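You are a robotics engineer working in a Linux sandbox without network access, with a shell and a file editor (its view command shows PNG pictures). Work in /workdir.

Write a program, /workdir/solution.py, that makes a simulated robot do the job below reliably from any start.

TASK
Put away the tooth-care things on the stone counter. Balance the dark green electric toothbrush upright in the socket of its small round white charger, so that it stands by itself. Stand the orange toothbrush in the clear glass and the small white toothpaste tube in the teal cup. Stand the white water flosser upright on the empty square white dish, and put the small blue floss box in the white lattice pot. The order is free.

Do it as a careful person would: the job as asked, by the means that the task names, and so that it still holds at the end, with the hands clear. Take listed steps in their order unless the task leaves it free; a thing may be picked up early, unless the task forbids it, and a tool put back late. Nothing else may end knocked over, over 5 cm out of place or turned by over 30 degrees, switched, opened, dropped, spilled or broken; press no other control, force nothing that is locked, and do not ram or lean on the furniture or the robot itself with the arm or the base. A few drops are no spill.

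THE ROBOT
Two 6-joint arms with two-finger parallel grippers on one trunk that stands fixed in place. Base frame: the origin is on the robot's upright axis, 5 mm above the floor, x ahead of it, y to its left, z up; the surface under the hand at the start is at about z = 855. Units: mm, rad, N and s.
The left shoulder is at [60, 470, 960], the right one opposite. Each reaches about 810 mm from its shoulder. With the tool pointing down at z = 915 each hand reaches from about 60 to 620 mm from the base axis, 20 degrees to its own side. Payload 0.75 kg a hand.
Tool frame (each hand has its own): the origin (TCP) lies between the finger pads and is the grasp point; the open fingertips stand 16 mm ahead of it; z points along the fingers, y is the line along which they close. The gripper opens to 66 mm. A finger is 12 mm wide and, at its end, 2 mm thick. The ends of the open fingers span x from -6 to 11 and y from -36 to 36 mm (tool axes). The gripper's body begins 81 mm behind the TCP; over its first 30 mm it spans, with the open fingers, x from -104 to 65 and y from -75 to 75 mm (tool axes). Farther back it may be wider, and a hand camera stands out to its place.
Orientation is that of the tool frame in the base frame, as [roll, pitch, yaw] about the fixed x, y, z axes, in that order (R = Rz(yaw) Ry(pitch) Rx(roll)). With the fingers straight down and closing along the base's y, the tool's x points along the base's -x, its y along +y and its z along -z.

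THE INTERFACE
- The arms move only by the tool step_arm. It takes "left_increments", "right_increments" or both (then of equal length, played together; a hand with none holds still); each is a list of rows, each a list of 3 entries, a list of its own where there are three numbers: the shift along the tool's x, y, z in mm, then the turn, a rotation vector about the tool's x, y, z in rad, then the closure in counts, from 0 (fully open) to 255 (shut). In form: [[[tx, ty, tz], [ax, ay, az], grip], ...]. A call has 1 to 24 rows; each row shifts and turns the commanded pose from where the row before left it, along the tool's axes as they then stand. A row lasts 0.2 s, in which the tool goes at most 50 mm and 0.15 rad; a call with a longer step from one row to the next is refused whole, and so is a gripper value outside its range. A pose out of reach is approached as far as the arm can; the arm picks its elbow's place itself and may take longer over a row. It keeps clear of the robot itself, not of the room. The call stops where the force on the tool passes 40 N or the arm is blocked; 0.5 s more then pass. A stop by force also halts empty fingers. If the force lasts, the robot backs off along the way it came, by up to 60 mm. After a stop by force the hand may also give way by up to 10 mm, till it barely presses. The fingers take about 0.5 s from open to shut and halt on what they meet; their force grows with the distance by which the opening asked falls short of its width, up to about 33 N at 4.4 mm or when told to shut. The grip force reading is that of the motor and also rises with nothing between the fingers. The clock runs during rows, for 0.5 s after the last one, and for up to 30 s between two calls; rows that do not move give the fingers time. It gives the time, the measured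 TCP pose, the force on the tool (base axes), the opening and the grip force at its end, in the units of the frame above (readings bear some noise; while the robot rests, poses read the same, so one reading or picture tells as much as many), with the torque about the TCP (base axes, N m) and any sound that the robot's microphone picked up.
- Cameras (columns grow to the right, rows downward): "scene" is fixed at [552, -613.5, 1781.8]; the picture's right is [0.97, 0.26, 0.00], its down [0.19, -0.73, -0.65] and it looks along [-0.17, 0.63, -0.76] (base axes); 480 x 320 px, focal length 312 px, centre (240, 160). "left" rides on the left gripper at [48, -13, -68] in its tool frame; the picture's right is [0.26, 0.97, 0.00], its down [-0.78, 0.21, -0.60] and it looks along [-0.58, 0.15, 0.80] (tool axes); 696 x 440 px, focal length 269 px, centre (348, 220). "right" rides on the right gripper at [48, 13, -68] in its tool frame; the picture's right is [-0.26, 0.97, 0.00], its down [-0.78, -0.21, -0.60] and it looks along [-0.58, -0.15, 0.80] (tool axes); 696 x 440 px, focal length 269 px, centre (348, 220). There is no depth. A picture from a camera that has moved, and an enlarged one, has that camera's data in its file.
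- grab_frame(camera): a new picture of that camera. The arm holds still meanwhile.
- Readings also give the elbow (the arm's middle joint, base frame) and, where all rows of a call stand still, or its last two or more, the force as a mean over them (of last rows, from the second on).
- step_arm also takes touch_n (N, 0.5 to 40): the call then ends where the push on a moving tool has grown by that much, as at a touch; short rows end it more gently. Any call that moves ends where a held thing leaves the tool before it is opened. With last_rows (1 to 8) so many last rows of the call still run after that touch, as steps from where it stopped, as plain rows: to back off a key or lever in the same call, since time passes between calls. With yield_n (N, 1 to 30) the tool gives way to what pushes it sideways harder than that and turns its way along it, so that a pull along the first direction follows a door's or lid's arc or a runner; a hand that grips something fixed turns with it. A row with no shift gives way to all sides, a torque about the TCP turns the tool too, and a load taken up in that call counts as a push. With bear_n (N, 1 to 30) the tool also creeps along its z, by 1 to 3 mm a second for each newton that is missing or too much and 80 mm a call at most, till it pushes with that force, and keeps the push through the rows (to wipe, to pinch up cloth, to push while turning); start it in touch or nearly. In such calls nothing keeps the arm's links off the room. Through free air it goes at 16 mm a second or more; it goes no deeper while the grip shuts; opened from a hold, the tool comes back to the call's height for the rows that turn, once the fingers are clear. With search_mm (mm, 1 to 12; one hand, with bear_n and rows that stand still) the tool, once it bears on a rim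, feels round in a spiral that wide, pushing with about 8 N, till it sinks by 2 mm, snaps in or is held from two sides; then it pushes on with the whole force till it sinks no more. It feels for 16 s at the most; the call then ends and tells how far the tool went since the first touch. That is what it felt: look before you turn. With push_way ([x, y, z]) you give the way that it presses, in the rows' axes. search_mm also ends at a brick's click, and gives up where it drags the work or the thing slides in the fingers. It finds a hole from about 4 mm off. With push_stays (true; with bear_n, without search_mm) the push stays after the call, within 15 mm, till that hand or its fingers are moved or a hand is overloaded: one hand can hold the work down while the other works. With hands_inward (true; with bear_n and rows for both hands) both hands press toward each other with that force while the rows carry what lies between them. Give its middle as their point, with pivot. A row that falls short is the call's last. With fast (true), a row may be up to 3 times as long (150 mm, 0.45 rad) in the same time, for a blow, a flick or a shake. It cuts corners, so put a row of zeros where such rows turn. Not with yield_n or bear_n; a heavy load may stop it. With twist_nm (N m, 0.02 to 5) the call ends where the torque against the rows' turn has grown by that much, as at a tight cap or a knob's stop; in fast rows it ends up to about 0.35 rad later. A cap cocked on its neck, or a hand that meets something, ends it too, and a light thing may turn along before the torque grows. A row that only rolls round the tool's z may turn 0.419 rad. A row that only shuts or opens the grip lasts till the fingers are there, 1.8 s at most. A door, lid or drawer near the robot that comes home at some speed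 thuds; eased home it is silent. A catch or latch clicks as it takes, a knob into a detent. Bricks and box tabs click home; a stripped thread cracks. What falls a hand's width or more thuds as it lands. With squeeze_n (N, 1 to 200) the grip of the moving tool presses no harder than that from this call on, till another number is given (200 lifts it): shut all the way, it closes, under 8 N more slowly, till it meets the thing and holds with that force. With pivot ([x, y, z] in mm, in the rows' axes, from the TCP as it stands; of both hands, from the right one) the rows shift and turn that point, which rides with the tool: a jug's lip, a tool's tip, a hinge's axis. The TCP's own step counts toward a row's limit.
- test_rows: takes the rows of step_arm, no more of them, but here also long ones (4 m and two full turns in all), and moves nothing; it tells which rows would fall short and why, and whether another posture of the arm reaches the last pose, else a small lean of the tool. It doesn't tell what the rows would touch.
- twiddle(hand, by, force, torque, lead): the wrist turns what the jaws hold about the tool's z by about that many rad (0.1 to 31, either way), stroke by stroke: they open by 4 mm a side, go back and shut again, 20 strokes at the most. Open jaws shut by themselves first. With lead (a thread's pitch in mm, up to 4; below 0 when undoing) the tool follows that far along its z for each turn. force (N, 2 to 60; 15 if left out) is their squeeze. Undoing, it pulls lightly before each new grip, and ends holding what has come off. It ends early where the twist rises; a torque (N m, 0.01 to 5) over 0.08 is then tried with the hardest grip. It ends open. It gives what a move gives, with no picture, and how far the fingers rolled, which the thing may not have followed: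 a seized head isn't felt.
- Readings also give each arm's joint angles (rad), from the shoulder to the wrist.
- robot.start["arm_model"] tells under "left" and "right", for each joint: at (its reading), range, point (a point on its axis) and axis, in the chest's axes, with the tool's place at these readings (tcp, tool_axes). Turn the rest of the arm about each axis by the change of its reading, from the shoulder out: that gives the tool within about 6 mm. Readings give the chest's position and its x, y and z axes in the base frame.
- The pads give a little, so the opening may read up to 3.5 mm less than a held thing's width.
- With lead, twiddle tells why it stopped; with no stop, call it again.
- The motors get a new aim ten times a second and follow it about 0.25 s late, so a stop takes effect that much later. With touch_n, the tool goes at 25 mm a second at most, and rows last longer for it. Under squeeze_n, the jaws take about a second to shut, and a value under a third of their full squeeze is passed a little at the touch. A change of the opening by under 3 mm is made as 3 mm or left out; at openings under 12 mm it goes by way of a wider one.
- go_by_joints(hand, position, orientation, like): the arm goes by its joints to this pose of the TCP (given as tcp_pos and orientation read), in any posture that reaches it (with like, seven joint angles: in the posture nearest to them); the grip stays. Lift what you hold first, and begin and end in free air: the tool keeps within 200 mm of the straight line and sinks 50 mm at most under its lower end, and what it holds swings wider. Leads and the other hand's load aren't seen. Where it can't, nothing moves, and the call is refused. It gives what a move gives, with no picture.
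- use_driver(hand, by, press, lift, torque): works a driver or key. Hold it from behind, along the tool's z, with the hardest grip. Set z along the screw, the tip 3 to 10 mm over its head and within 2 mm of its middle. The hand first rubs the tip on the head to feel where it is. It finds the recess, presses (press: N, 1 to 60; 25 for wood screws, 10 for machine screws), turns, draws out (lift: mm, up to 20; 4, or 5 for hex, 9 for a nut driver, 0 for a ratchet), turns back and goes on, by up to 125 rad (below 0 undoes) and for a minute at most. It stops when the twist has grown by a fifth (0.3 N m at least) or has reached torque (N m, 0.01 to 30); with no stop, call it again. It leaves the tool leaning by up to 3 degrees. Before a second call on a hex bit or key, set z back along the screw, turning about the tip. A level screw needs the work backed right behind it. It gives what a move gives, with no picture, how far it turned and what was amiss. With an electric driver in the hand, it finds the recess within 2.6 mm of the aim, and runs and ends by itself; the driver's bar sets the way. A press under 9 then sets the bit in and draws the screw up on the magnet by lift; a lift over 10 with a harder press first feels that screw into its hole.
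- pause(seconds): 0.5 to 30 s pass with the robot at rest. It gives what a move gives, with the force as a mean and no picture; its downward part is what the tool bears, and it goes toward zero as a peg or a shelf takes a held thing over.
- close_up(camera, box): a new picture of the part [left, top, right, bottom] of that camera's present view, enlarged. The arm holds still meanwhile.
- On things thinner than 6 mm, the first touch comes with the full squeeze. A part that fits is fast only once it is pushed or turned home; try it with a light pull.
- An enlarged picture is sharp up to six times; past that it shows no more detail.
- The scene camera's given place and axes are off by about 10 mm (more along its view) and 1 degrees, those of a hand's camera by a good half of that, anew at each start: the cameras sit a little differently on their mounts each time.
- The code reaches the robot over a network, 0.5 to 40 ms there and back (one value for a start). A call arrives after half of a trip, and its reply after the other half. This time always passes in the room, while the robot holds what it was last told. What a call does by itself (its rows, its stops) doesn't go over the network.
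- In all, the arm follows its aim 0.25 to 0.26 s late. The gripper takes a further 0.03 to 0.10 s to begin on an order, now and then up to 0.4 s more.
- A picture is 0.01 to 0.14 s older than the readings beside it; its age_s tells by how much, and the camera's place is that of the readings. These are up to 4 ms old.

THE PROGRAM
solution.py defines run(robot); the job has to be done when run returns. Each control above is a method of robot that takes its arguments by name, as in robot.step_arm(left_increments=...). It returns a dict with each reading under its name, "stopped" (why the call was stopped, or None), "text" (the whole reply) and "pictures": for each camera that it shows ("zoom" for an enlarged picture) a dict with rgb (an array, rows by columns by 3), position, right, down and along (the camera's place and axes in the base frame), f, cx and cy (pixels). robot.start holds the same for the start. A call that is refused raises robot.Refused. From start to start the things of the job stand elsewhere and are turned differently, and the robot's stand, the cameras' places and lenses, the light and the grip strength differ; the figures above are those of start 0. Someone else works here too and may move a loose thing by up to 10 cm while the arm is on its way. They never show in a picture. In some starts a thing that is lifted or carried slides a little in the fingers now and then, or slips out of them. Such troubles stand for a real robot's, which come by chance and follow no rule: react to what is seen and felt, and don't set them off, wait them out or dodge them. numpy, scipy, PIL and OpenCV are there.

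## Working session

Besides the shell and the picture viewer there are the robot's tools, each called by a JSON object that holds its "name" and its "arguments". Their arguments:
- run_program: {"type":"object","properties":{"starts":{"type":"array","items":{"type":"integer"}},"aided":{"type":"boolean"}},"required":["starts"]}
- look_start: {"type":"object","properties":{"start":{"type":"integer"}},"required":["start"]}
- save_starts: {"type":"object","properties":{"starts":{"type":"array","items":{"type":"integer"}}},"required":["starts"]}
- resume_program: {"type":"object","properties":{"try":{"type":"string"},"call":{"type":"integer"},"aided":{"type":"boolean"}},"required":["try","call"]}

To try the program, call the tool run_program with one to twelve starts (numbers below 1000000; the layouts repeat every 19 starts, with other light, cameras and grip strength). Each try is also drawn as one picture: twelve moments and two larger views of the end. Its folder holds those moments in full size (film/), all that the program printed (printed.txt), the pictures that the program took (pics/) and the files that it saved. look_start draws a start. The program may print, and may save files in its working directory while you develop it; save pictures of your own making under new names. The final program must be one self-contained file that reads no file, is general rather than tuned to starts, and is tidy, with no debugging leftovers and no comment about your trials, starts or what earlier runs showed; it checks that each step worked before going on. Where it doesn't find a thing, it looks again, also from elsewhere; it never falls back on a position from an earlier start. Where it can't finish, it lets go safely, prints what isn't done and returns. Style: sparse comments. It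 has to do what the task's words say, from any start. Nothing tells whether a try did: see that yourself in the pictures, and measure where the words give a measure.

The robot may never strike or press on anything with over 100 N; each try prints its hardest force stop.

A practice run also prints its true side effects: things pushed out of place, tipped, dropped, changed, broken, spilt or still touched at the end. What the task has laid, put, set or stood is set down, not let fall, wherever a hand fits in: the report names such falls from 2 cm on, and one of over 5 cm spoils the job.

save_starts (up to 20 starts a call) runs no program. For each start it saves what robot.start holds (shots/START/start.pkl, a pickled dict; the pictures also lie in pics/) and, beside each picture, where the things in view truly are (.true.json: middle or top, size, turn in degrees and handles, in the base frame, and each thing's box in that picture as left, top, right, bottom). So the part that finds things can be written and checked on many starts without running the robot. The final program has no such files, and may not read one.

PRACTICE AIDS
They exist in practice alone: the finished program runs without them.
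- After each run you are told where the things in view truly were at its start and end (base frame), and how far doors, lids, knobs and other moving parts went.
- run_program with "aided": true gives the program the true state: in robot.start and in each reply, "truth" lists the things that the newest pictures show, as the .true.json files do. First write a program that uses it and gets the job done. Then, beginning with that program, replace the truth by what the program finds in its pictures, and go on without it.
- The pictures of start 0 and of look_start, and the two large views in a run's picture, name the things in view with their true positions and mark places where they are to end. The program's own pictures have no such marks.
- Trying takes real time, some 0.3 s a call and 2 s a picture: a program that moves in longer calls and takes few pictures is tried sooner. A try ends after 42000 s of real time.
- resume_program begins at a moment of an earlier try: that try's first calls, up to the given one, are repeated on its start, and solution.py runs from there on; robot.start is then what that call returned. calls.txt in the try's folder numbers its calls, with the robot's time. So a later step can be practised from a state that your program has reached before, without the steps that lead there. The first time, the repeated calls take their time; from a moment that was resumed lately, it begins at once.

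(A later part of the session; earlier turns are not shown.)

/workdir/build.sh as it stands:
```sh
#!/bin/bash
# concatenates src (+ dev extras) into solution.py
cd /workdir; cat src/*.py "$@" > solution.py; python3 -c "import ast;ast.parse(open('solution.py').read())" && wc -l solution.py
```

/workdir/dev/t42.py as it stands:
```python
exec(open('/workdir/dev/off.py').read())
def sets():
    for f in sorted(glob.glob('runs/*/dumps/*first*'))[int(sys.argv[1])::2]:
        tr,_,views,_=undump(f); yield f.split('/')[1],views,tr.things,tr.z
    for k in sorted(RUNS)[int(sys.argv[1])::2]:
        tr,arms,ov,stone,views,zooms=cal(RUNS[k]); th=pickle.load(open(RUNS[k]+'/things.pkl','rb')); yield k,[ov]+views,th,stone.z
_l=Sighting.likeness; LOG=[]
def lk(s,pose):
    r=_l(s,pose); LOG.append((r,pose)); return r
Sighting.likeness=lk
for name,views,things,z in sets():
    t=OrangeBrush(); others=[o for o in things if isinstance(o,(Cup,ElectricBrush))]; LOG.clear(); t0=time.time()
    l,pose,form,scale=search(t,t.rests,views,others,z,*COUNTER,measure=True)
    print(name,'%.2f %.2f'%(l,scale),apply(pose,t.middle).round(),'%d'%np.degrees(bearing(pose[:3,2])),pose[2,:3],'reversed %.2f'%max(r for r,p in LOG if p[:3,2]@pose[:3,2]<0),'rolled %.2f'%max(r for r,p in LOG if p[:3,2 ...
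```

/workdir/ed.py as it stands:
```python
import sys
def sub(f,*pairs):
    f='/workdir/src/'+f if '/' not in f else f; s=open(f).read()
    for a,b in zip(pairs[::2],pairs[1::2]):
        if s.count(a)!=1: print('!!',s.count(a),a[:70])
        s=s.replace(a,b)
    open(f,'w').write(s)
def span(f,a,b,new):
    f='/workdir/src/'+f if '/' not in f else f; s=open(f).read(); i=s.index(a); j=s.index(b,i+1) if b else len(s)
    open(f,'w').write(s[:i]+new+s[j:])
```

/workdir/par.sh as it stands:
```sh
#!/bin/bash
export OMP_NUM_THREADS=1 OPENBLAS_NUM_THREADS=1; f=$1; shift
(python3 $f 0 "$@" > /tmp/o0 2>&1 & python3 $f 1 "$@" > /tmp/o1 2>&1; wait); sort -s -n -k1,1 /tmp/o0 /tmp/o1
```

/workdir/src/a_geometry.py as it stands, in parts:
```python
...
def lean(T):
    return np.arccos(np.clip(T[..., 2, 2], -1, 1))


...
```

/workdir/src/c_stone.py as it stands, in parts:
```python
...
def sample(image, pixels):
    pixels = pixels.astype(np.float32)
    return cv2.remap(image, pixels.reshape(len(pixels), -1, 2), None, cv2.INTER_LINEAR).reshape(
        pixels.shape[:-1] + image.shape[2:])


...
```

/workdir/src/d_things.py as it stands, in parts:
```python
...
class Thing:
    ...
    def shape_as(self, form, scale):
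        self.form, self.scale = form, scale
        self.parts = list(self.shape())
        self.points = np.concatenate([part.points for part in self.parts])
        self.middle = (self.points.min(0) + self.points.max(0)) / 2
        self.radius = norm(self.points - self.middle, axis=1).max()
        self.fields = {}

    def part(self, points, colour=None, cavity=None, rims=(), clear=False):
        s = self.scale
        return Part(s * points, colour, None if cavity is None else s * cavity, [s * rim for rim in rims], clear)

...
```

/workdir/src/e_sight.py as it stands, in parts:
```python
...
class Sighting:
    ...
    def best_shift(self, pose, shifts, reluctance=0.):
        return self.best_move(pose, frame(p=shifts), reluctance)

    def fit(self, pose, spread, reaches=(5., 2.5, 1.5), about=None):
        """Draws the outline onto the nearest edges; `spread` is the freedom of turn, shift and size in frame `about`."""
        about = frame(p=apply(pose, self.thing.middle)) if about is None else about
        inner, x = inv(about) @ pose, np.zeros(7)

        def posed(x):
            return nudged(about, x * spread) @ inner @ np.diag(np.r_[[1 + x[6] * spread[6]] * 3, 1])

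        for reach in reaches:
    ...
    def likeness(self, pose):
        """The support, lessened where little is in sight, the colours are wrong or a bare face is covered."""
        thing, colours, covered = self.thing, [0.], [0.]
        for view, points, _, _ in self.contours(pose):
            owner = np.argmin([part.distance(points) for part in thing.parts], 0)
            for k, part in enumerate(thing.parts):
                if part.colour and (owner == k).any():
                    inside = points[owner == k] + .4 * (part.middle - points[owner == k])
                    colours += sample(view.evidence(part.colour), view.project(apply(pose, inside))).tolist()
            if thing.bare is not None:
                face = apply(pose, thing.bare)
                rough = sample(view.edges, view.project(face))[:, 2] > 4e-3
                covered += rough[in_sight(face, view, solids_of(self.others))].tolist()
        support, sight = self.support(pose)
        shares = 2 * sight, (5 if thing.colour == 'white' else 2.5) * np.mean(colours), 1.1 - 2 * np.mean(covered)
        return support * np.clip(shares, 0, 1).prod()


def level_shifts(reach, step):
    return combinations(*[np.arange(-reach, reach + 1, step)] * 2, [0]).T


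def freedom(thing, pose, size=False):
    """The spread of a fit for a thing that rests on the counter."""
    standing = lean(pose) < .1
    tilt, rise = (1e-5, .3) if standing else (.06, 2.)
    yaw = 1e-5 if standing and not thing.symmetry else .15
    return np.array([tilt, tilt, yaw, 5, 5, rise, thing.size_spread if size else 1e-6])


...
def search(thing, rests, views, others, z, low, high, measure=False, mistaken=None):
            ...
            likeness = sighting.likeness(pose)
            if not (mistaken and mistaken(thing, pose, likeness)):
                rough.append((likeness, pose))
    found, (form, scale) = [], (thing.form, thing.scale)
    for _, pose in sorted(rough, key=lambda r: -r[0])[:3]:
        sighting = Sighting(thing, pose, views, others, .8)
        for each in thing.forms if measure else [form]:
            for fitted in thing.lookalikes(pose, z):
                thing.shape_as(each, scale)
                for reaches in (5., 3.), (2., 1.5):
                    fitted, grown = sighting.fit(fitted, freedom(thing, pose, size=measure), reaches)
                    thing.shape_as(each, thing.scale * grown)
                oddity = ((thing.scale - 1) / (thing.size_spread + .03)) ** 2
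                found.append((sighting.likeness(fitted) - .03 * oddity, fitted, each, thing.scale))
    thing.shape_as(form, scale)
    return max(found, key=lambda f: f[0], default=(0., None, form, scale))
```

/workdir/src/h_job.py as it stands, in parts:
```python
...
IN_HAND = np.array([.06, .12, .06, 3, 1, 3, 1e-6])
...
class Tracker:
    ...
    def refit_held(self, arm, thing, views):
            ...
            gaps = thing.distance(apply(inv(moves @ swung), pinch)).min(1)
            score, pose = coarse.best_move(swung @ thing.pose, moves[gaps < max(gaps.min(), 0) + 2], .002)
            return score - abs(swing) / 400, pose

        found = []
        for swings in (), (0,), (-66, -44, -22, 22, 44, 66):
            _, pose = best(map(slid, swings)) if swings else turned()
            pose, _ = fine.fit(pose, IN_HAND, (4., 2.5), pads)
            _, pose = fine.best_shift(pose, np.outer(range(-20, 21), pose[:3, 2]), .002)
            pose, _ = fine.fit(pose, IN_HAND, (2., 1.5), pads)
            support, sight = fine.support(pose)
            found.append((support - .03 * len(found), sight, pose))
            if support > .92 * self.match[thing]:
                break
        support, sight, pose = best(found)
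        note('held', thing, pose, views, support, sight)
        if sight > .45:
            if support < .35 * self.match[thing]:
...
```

View /workdir/v/a.png

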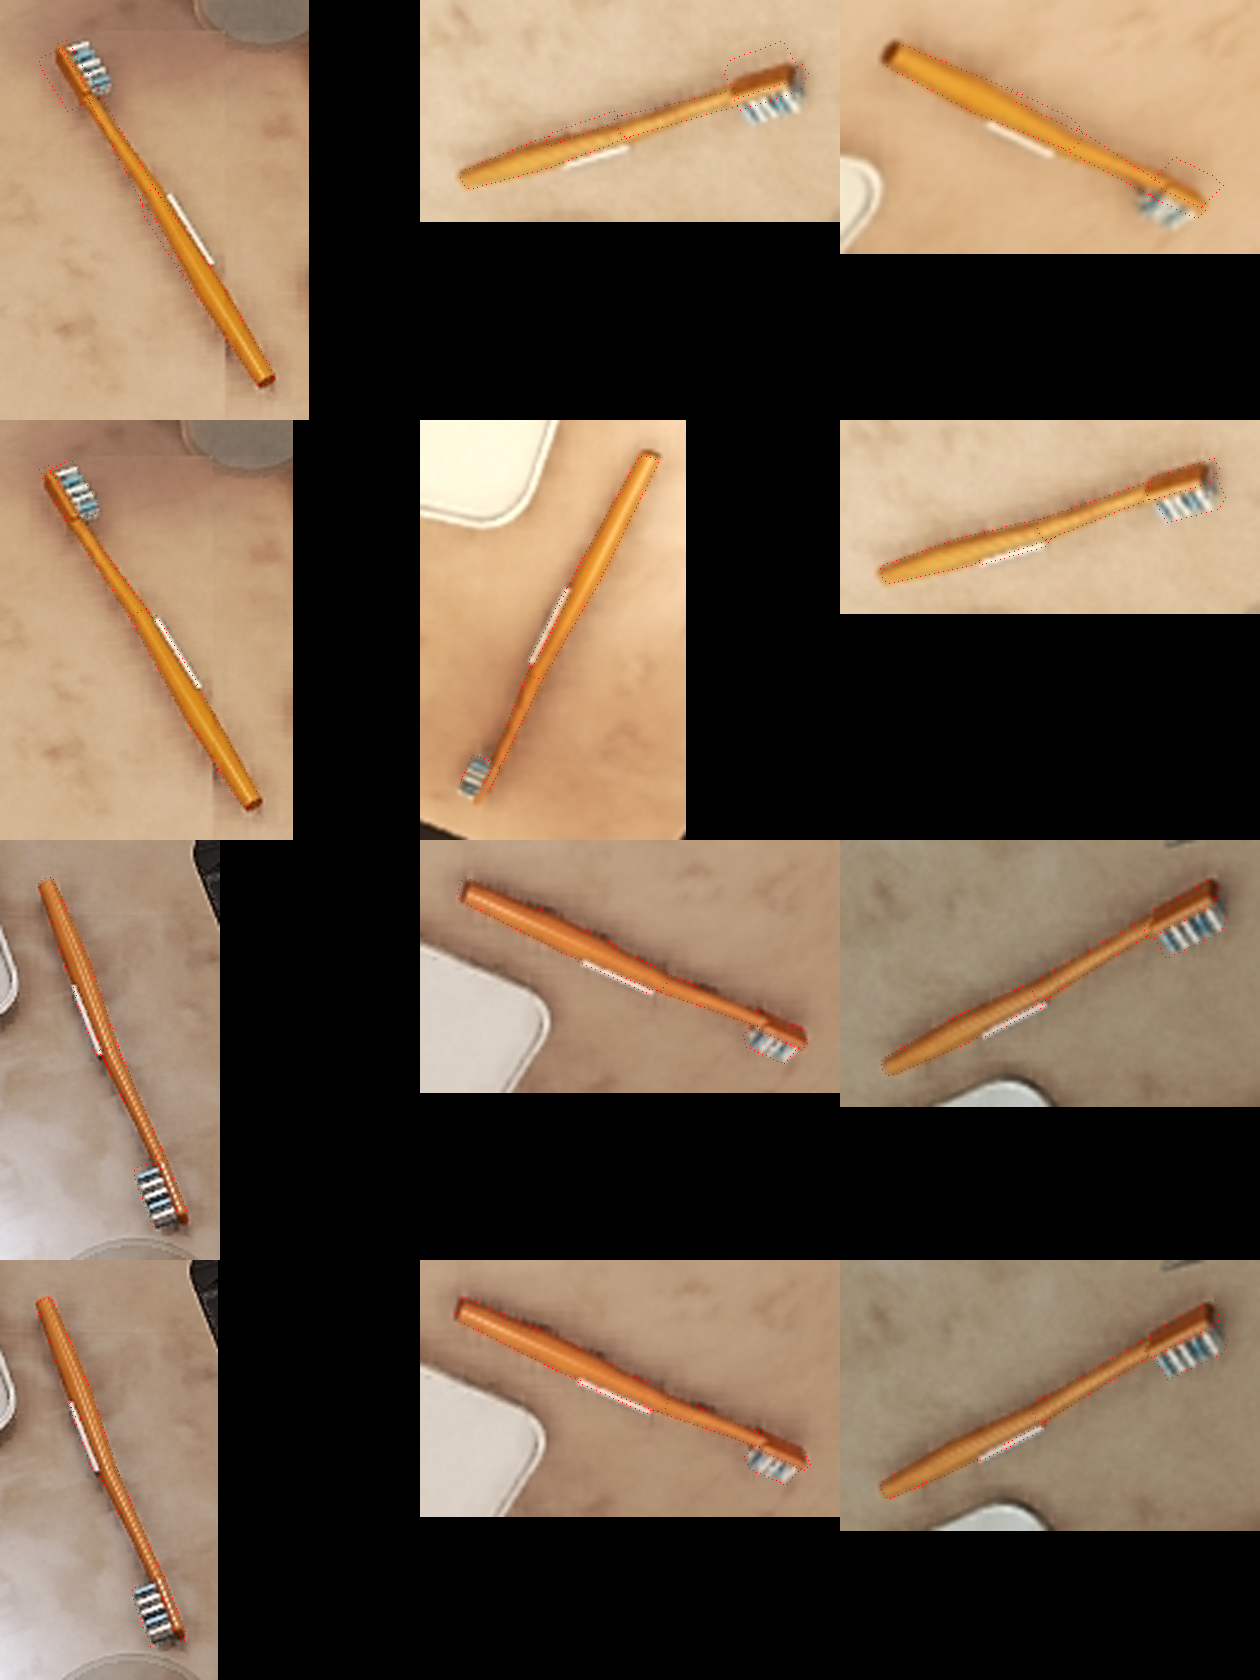

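```bash
cd /workdir && cat > /tmp/e.py <<'EOF'
from ed import *
sub('src/e_sight.py','''        thing, colours, covered = self.thing, [0.], [0.]
''','''        thing, colours, covered = self.thing, collections.defaultdict(list), [0.]
''','''                    colours += sample(''','''                    colours[part.colour] += sample(''',
'''        shares = 2 * sight, (5 if thing.colour == 'white' else 2.5) * np.mean(colours), 1.1 - 2 * np.mean(covered)
        return support * np.clip(shares, 0, 1).prod()
''','''        shares = [2 * sight, (5 if thing.colour == 'white' else 2.5) * np.mean(sum(colours.values(), [0.])),
                  1.1 - 2 * np.mean(covered)]
        if lean(pose) > .1:
            shares += [.7 + .7 * np.mean(found) for found in colours.values()]
        self.colours = {c: np.mean(v) for c, v in colours.items()}
        return support * np.clip(shares, 0, 1).prod()
''','''                thing.shape_as(each, scale)
                for reaches''','''                thing.shape_as(each, scale)
                if lean(pose) > .1:
                    _, fitted = sighting.best_shift(fitted, level_shifts(9, 1))
                for reaches''')
EOF
PYTHONPATH=. python3 /tmp/e.py; sed -i 's/LOG.append((r,pose))/LOG.append((r,pose,s.colours.get("white",-1)))/; s/for r,p in LOG/for r,p,w in LOG/g; s/,.t%d.%(time/,"white right %.2f wrong %.2f"%(max(LOG,key=lambda x:x[0])[2],max(w for r,p,w in LOG if r>.4 and apart(p,pose)[1]>1.5)),"t%d"%(time/' dev/t42.py; ./par.sh dev/t42.py
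```

```text
016_start70 0.79 0.99 [ 388. -109.  865.] 92 [ 0.19 -0.98  0.01] reversed 0.54 rolled 0.50 white right 0.93 wrong 0.47 t3
017_start58 0.75 0.99 [482.  14. 866.] 93 [ 0.22 -0.97  0.  ] reversed 0.48 rolled 0.49 white right 0.90 wrong 0.13 t3
017_start66 0.69 0.96 [ 372. -107.  857.] 82 [ 0.17 -0.99  0.01] reversed 0.49 rolled 0.48 white right 0.91 wrong 0.11 t4
017_start75 0.78 0.99 [451.   0. 866.] 89 [ 0.12 -0.99  0.01] reversed 0.51 rolled 0.55 white right 0.82 wrong 0.20 t3
017_start48 0.70 0.95 [ 447. -212.  874.] 84 [ 0.14 -0.99  0.  ] reversed 0.56 rolled 0.49 white right 0.66 wrong 0.50 t3
017_start62 0.74 0.99 [ 415. -142.  868.] 88 [ 0.07 -1.    0.01] reversed 0.45 rolled 0.43 white right 0.86 wrong 0.12 t4
017_start69 0.81 0.99 [ 479. -184.  873.] 93 [ 0.27 -0.96  0.  ] reversed 0.51 rolled 0.51 white right 0.86 wrong 0.26 t4
018_start43 0.75 0.99 [ 415. -141.  869.] 88 [ 0.11 -0.99  0.  ] reversed 0.49 rolled 0.55 white right 0.92 wrong 0.32 t4
018_start50 0.79 0.99 [ 478. -185.  873.] 93 [ 0.32 -0.95  0.  ] reversed 0.50 rolled 0.49 white right 0.87 wrong 0.12 t4
018_start39 0.78 0.99 [483.  13. 866.] 93 [ 0.1  -0.99  0.  ] reversed 0.48 rolled 0.49 white right 0.85 wrong 0.09 t4
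018_start47 0.69 0.97 [ 372. -106.  858.] 82 [ 0.17 -0.99  0.  ] reversed 0.49 rolled 0.48 white right 0.94 wrong 0.29 t4
019_start191 0.77 0.99 [483.  14. 866.] 93 [ 0.17 -0.99  0.  ] reversed 0.49 rolled 0.47 white right 0.85 wrong 0.13 t4
019_start193 0.77 0.99 [ 422. -142.  866.] 85 [ 0.2  -0.98  0.  ] reversed 0.54 rolled 0.55 white right 0.91 wrong 0.37 t3
019_start195 0.77 0.99 [ 415. -141.  869.] 88 [ 0.06 -1.    0.01] reversed 0.48 rolled 0.46 white right 0.87 wrong 0.19 t3
019_start197 0.74 1.00 [392.  -6. 861.] 92 [ 0.07 -1.    0.01] reversed 0.45 rolled 0.51 white right 0.88 wrong 0.18 t3
019_start199 0.62 0.95 [ 371. -106.  855.] 84 [ 0.27 -0.96 -0.02] reversed 0.51 rolled 0.50 white right 0.51 wrong 0.35 t3
19 0.80 0.99 [466. 137. 861.] 82 [ 0.07 -1.    0.  ] reversed 0.48 rolled 0.47 white right 0.82 wrong 0.05 t4
019_start190 0.76 0.99 [466. 137. 861.] 82 [ 0.01 -1.    0.  ] reversed 0.48 rolled 0.52 white right 0.79 wrong 0.22 t3
019_start192 0.77 0.98 [427. -40. 859.] 85 [ 0.16 -0.99  0.01] reversed 0.48 rolled 0.51 white right 0.84 wrong 0.22 t3
019_start194 0.75 0.99 [449.  12. 867.] 88 [ 0.17 -0.99  0.01] reversed 0.48 rolled 0.48 white right 0.85 wrong 0.13 t3
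019_start196 0.78 0.99 [411.  18. 859.] 87 [ 0.06 -1.    0.01] reversed 0.51 rolled 0.53 white right 0.84 wrong 0.26 t3
019_start198 0.76 0.98 [447.   5. 865.] 88 [ 0.15 -0.99  0.  ] reversed 0.48 rolled 0.48 white right 0.88 wrong 0.08 t3
20 0.81 0.99 [482.  14. 866.] 93 [ 0.1  -0.99  0.  ] reversed 0.54 rolled 0.52 white right 0.76 wrong 0.12 t4
21 0.80 1.00 [427. -43. 860.] 85 [ 0.21 -0.98  0.  ] reversed 0.52 rolled 0.50 white right 0.88 wrong 0.30 t3
22 0.82 0.99 [ 422. -144.  865.] 85 [ 0.08 -1.    0.01] reversed 0.53 rolled 0.51 white right 0.89 wrong 0.35 t4
23 0.81 0.99 [448.  11. 868.] 88 [ 0.15 -0.99  0.01] reversed 0.49 rolled 0.50 white right 0.83 wrong 0.07 t3
24 0.83 0.99 [ 415. -142.  869.] 88 [ 0.06 -1.    0.  ] reversed 0.51 rolled 0.52 white right 0.81 wrong 0.22 t4
25 0.78 1.00 [412.  17. 857.] 87 [ 0.13 -0.99  0.  ] reversed 0.47 rolled 0.58 white right 0.82 wrong 0.29 t3
26 0.79 0.99 [392.  -6. 860.] 92 [ 0.08 -1.    0.01] reversed 0.52 rolled 0.49 white right 0.89 wrong 0.27 t4
27 0.79 0.99 [447.   3. 866.] 88 [ 0.15 -0.99  0.  ] reversed 0.49 rolled 0.49 white right 0.84 wrong 0.00 t4
28 0.69 0.96 [ 371. -106.  861.] 82 [ 0.08 -1.   -0.01] reversed 0.51 rolled 0.49 white right 0.85 wrong 0.44 t3
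29 0.80 0.99 [ 446. -212.  875.] 84 [ 0.07 -1.    0.  ] reversed 0.55 rolled 0.48 white right 0.77 wrong 0.36 t4
30 0.79 0.99 [467.  48. 865.] 84 [ 0.16 -0.99  0.  ] reversed 0.49 rolled 0.50 white right 0.87 wrong 0.16 t4
31 0.82 0.99 [ 479. -184.  872.] 93 [ 0.21 -0.98  0.  ] reversed 0.52 rolled 0.51 white right 0.83 wrong 0.07 t4
32 0.81 0.99 [ 388. -110.  865.] 92 [ 0.1 -1.   0. ] reversed 0.52 rolled 0.51 white right 0.92 wrong 0.23 t3
33 0.79 0.99 [477. 273. 869.] 90 [ 0.12 -0.99  0.01] reversed 0.54 rolled 0.45 white right 0.82 wrong 0.15 t3
34 0.76 0.99 [424.   5. 864.] 94 [ 0.12 -0.99  0.01] reversed 0.54 rolled 0.49 white right 0.90 wrong 0.32 t4
35 0.78 0.99 [427.  90. 872.] 89 [ 0.22 -0.98  0.  ] reversed 0.48 rolled 0.50 white right 0.89 wrong 0.05 t3
36 0.80 0.99 [415.   6. 855.] 88 [ 0.04 -1.    0.01] reversed 0.49 rolled 0.50 white right 0.85 wrong 0.17 t3
37 0.81 0.99 [451.  -1. 866.] 89 [ 0.15 -0.99  0.  ] reversed 0.48 rolled 0.49 white right 0.82 wrong 0.02 t3
```

```bash
cd /workdir && cat > /tmp/e.py <<'EOF'
from ed import *
sub('src/e_sight.py','''                    _, fitted = sighting.best_shift(fitted, level_shifts(9, 1))
''','''                    _, fitted = sighting.best_shift(fitted, level_shifts(9, 1), .004)
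                    fitted = sighting.along_axis(sighting.fit(fitted, freedom(thing, pose), (4., 2.5))[0])
''','''    def fit(self, pose''','''    def along_axis(self, pose, reluctance=0.):
        return self.best_shift(pose, np.outer(range(-20, 21), pose[:3, 2]), reluctance)[1]

    def fit(self, pose''')
sub('src/h_job.py','''            _, pose = fine.best_shift(pose, np.outer(range(-20, 21), pose[:3, 2]), .002)
            pose, _ = fine.fit(pose, IN_HAND''','''            pose, _ = fine.fit(fine.along_axis(pose, .002), IN_HAND''')
EOF
PYTHONPATH=. python3 /tmp/e.py; ./par.sh dev/t42.py | cut -c1-100
```

```text
016_start70 0.79 0.99 [ 388. -109.  865.] 92 [ 0.21 -0.98  0.01] reversed 0.53 rolled 0.49 white rig
017_start58 0.76 0.99 [482.  14. 866.] 93 [ 0.25 -0.97  0.  ] reversed 0.48 rolled 0.49 white right 
017_start66 0.74 0.98 [ 372. -112.  857.] 82 [ 0.21 -0.98  0.  ] reversed 0.48 rolled 0.48 white rig
017_start75 0.79 0.99 [451.   0. 866.] 89 [ 0.14 -0.99  0.01] reversed 0.51 rolled 0.57 white right 
017_start48 0.79 0.99 [ 447. -212.  874.] 84 [ 0.22 -0.97  0.  ] reversed 0.56 rolled 0.52 white rig
017_start62 0.74 0.99 [ 415. -142.  868.] 88 [ 0.13 -0.99  0.01] reversed 0.45 rolled 0.51 white rig
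017_start69 0.80 0.99 [ 479. -184.  873.] 93 [ 0.38 -0.92  0.  ] reversed 0.51 rolled 0.52 white rig
018_start43 0.75 0.99 [ 415. -141.  869.] 87 [ 0.19 -0.98  0.  ] reversed 0.50 rolled 0.45 white rig
018_start50 0.79 0.99 [ 478. -184.  873.] 93 [ 0.3  -0.95  0.  ] reversed 0.50 rolled 0.49 white rig
018_start39 0.79 0.99 [483.  13. 866.] 93 [ 0.15 -0.99  0.  ] reversed 0.47 rolled 0.49 white right 
018_start47 0.75 0.98 [ 371. -112.  858.] 82 [ 0.2  -0.98  0.01] reversed 0.49 rolled 0.48 white rig
019_start191 0.76 0.99 [483.  14. 866.] 93 [ 0.25 -0.97  0.  ] reversed 0.46 rolled 0.49 white right
019_start193 0.78 0.99 [ 422. -142.  866.] 85 [ 0.21 -0.98  0.  ] reversed 0.54 rolled 0.56 white ri
019_start195 0.77 0.99 [ 415. -141.  869.] 88 [ 0.07 -1.    0.01] reversed 0.47 rolled 0.55 white ri
019_start197 0.75 1.00 [392.  -6. 861.] 92 [ 0.07 -1.    0.01] reversed 0.44 rolled 0.49 white right
019_start199 0.75 0.98 [ 372. -113.  857.] 82 [ 0.2  -0.98  0.  ] reversed 0.50 rolled 0.52 white ri
19 0.79 0.99 [466. 137. 861.] 82 [ 0.1  -0.99  0.  ] reversed 0.48 rolled 0.58 white right 0.83 wron
019_start190 0.77 0.99 [466. 137. 861.] 82 [ 0.05 -1.    0.01] reversed 0.47 rolled 0.46 white right
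019_start192 0.77 0.98 [427. -40. 859.] 85 [ 0.22 -0.97  0.01] reversed 0.48 rolled 0.53 white right
019_start194 0.76 0.98 [449.  13. 867.] 88 [ 0.25 -0.97  0.01] reversed 0.48 rolled 0.48 white right
019_start196 0.79 0.98 [412.  18. 859.] 87 [ 0.11 -0.99  0.01] reversed 0.51 rolled 0.54 white right
019_start198 0.76 0.98 [447.   5. 865.] 88 [ 0.19 -0.98  0.  ] reversed 0.48 rolled 0.48 white right
20 0.81 0.99 [482.  14. 866.] 93 [ 0.09 -1.    0.  ] reversed 0.55 rolled 0.54 white right 0.76 wron
21 0.79 0.99 [427. -43. 860.] 85 [ 0.24 -0.97  0.  ] reversed 0.52 rolled 0.50 white right 0.85 wron
22 0.83 1.00 [ 422. -144.  865.] 85 [ 0.06 -1.    0.01] reversed 0.53 rolled 0.51 white right 0.86 w
23 0.82 0.99 [448.  11. 868.] 88 [ 0.22 -0.97  0.  ] reversed 0.50 rolled 0.52 white right 0.82 wron
24 0.83 1.00 [ 415. -142.  869.] 87 [ 0.17 -0.99  0.  ] reversed 0.52 rolled 0.53 white right 0.80 w
25 0.78 1.00 [412.  17. 857.] 87 [ 0.13 -0.99  0.  ] reversed 0.46 rolled 0.56 white right 0.84 wron
26 0.79 0.99 [392.  -6. 860.] 92 [ 0.1 -1.   0. ] reversed 0.50 rolled 0.52 white right 0.89 wrong 0
27 0.79 0.99 [447.   3. 866.] 88 [ 0.19 -0.98  0.  ] reversed 0.48 rolled 0.51 white right 0.79 wron
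28 0.77 0.98 [ 371. -112.  858.] 82 [ 0.08 -1.   -0.01] reversed 0.50 rolled 0.49 white right 0.89 w
29 0.80 0.99 [ 446. -212.  875.] 85 [ 0.1  -1.    0.01] reversed 0.52 rolled 0.49 white right 0.75 w
30 0.78 0.99 [467.  48. 865.] 84 [ 0.27 -0.96  0.  ] reversed 0.49 rolled 0.50 white right 0.75 wron
31 0.82 0.99 [ 479. -184.  872.] 93 [ 0.28 -0.96  0.  ] reversed 0.52 rolled 0.50 white right 0.86 w
32 0.81 0.99 [ 388. -110.  865.] 92 [ 0.11 -0.99  0.01] reversed 0.50 rolled 0.50 white right 0.91 w
33 0.79 0.99 [477. 273. 869.] 90 [ 0.13 -0.99  0.01] reversed 0.55 rolled 0.56 white right 0.82 wron
34 0.76 0.99 [424.   5. 864.] 94 [ 0.13 -0.99  0.01] reversed 0.54 rolled 0.49 white right 0.88 wron
35 0.80 0.99 [427.  90. 872.] 89 [ 0.24 -0.97  0.  ] reversed 0.48 rolled 0.51 white right 0.89 wron
36 0.81 0.99 [415.   6. 855.] 88 [ 0.06 -1.    0.01] reversed 0.49 rolled 0.52 white right 0.89 wron
37 0.81 0.99 [451.  -1. 866.] 89 [ 0.22 -0.98  0.  ] reversed 0.48 rolled 0.50 white right 0.83 wron
```

```bash
cd /workdir && sed -i '/self.colours = /d' src/e_sight.py && ./build.sh dev/spy.py; for s in 190 191 192 193 194 195 197 198 199; do echo "== $s"; grep -h "SETBACK\|TEXT\|review \['\|REFUSED\|recount\| plan " runs/019_start$s/log.txt | cut -c1-160; done
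```

```text
2175 solution.py
== 190
255 198s r690 SETBACK floss box it is not where it was
279 223s r732 recount []
574 408s r1107 recount []
== 191
50 48s r423 plan electric toothbrush 11.83 11.83
132 140s r598 plan electric toothbrush 5.77 5.77
590 436s r1213 recount []
== 192
542 398s r1088 recount []
== 193
175 154s r630 plan toothpaste tube 6.06 6.06
541 376s r1095 recount []
== 194
49 46s r369 plan electric toothbrush 3.69 3.69
288 258s r778 plan orange toothbrush None None
568 450s r1183 recount []
== 195
151 149s r580 plan toothpaste tube 6.35 6.35
516 356s r1024 recount []
== 197
503 359s r1025 recount []
== 198
51 48s r366 plan electric toothbrush 6.48 6.48
417 321s r933 plan water flosser 4.57 4.57
544 396s r1091 recount []
== 199
161 152s r593 plan toothpaste tube 4.21 4.21
316 255s r809 plan orange toothbrush 5.64 5.64
553 386s r1093 recount []
```

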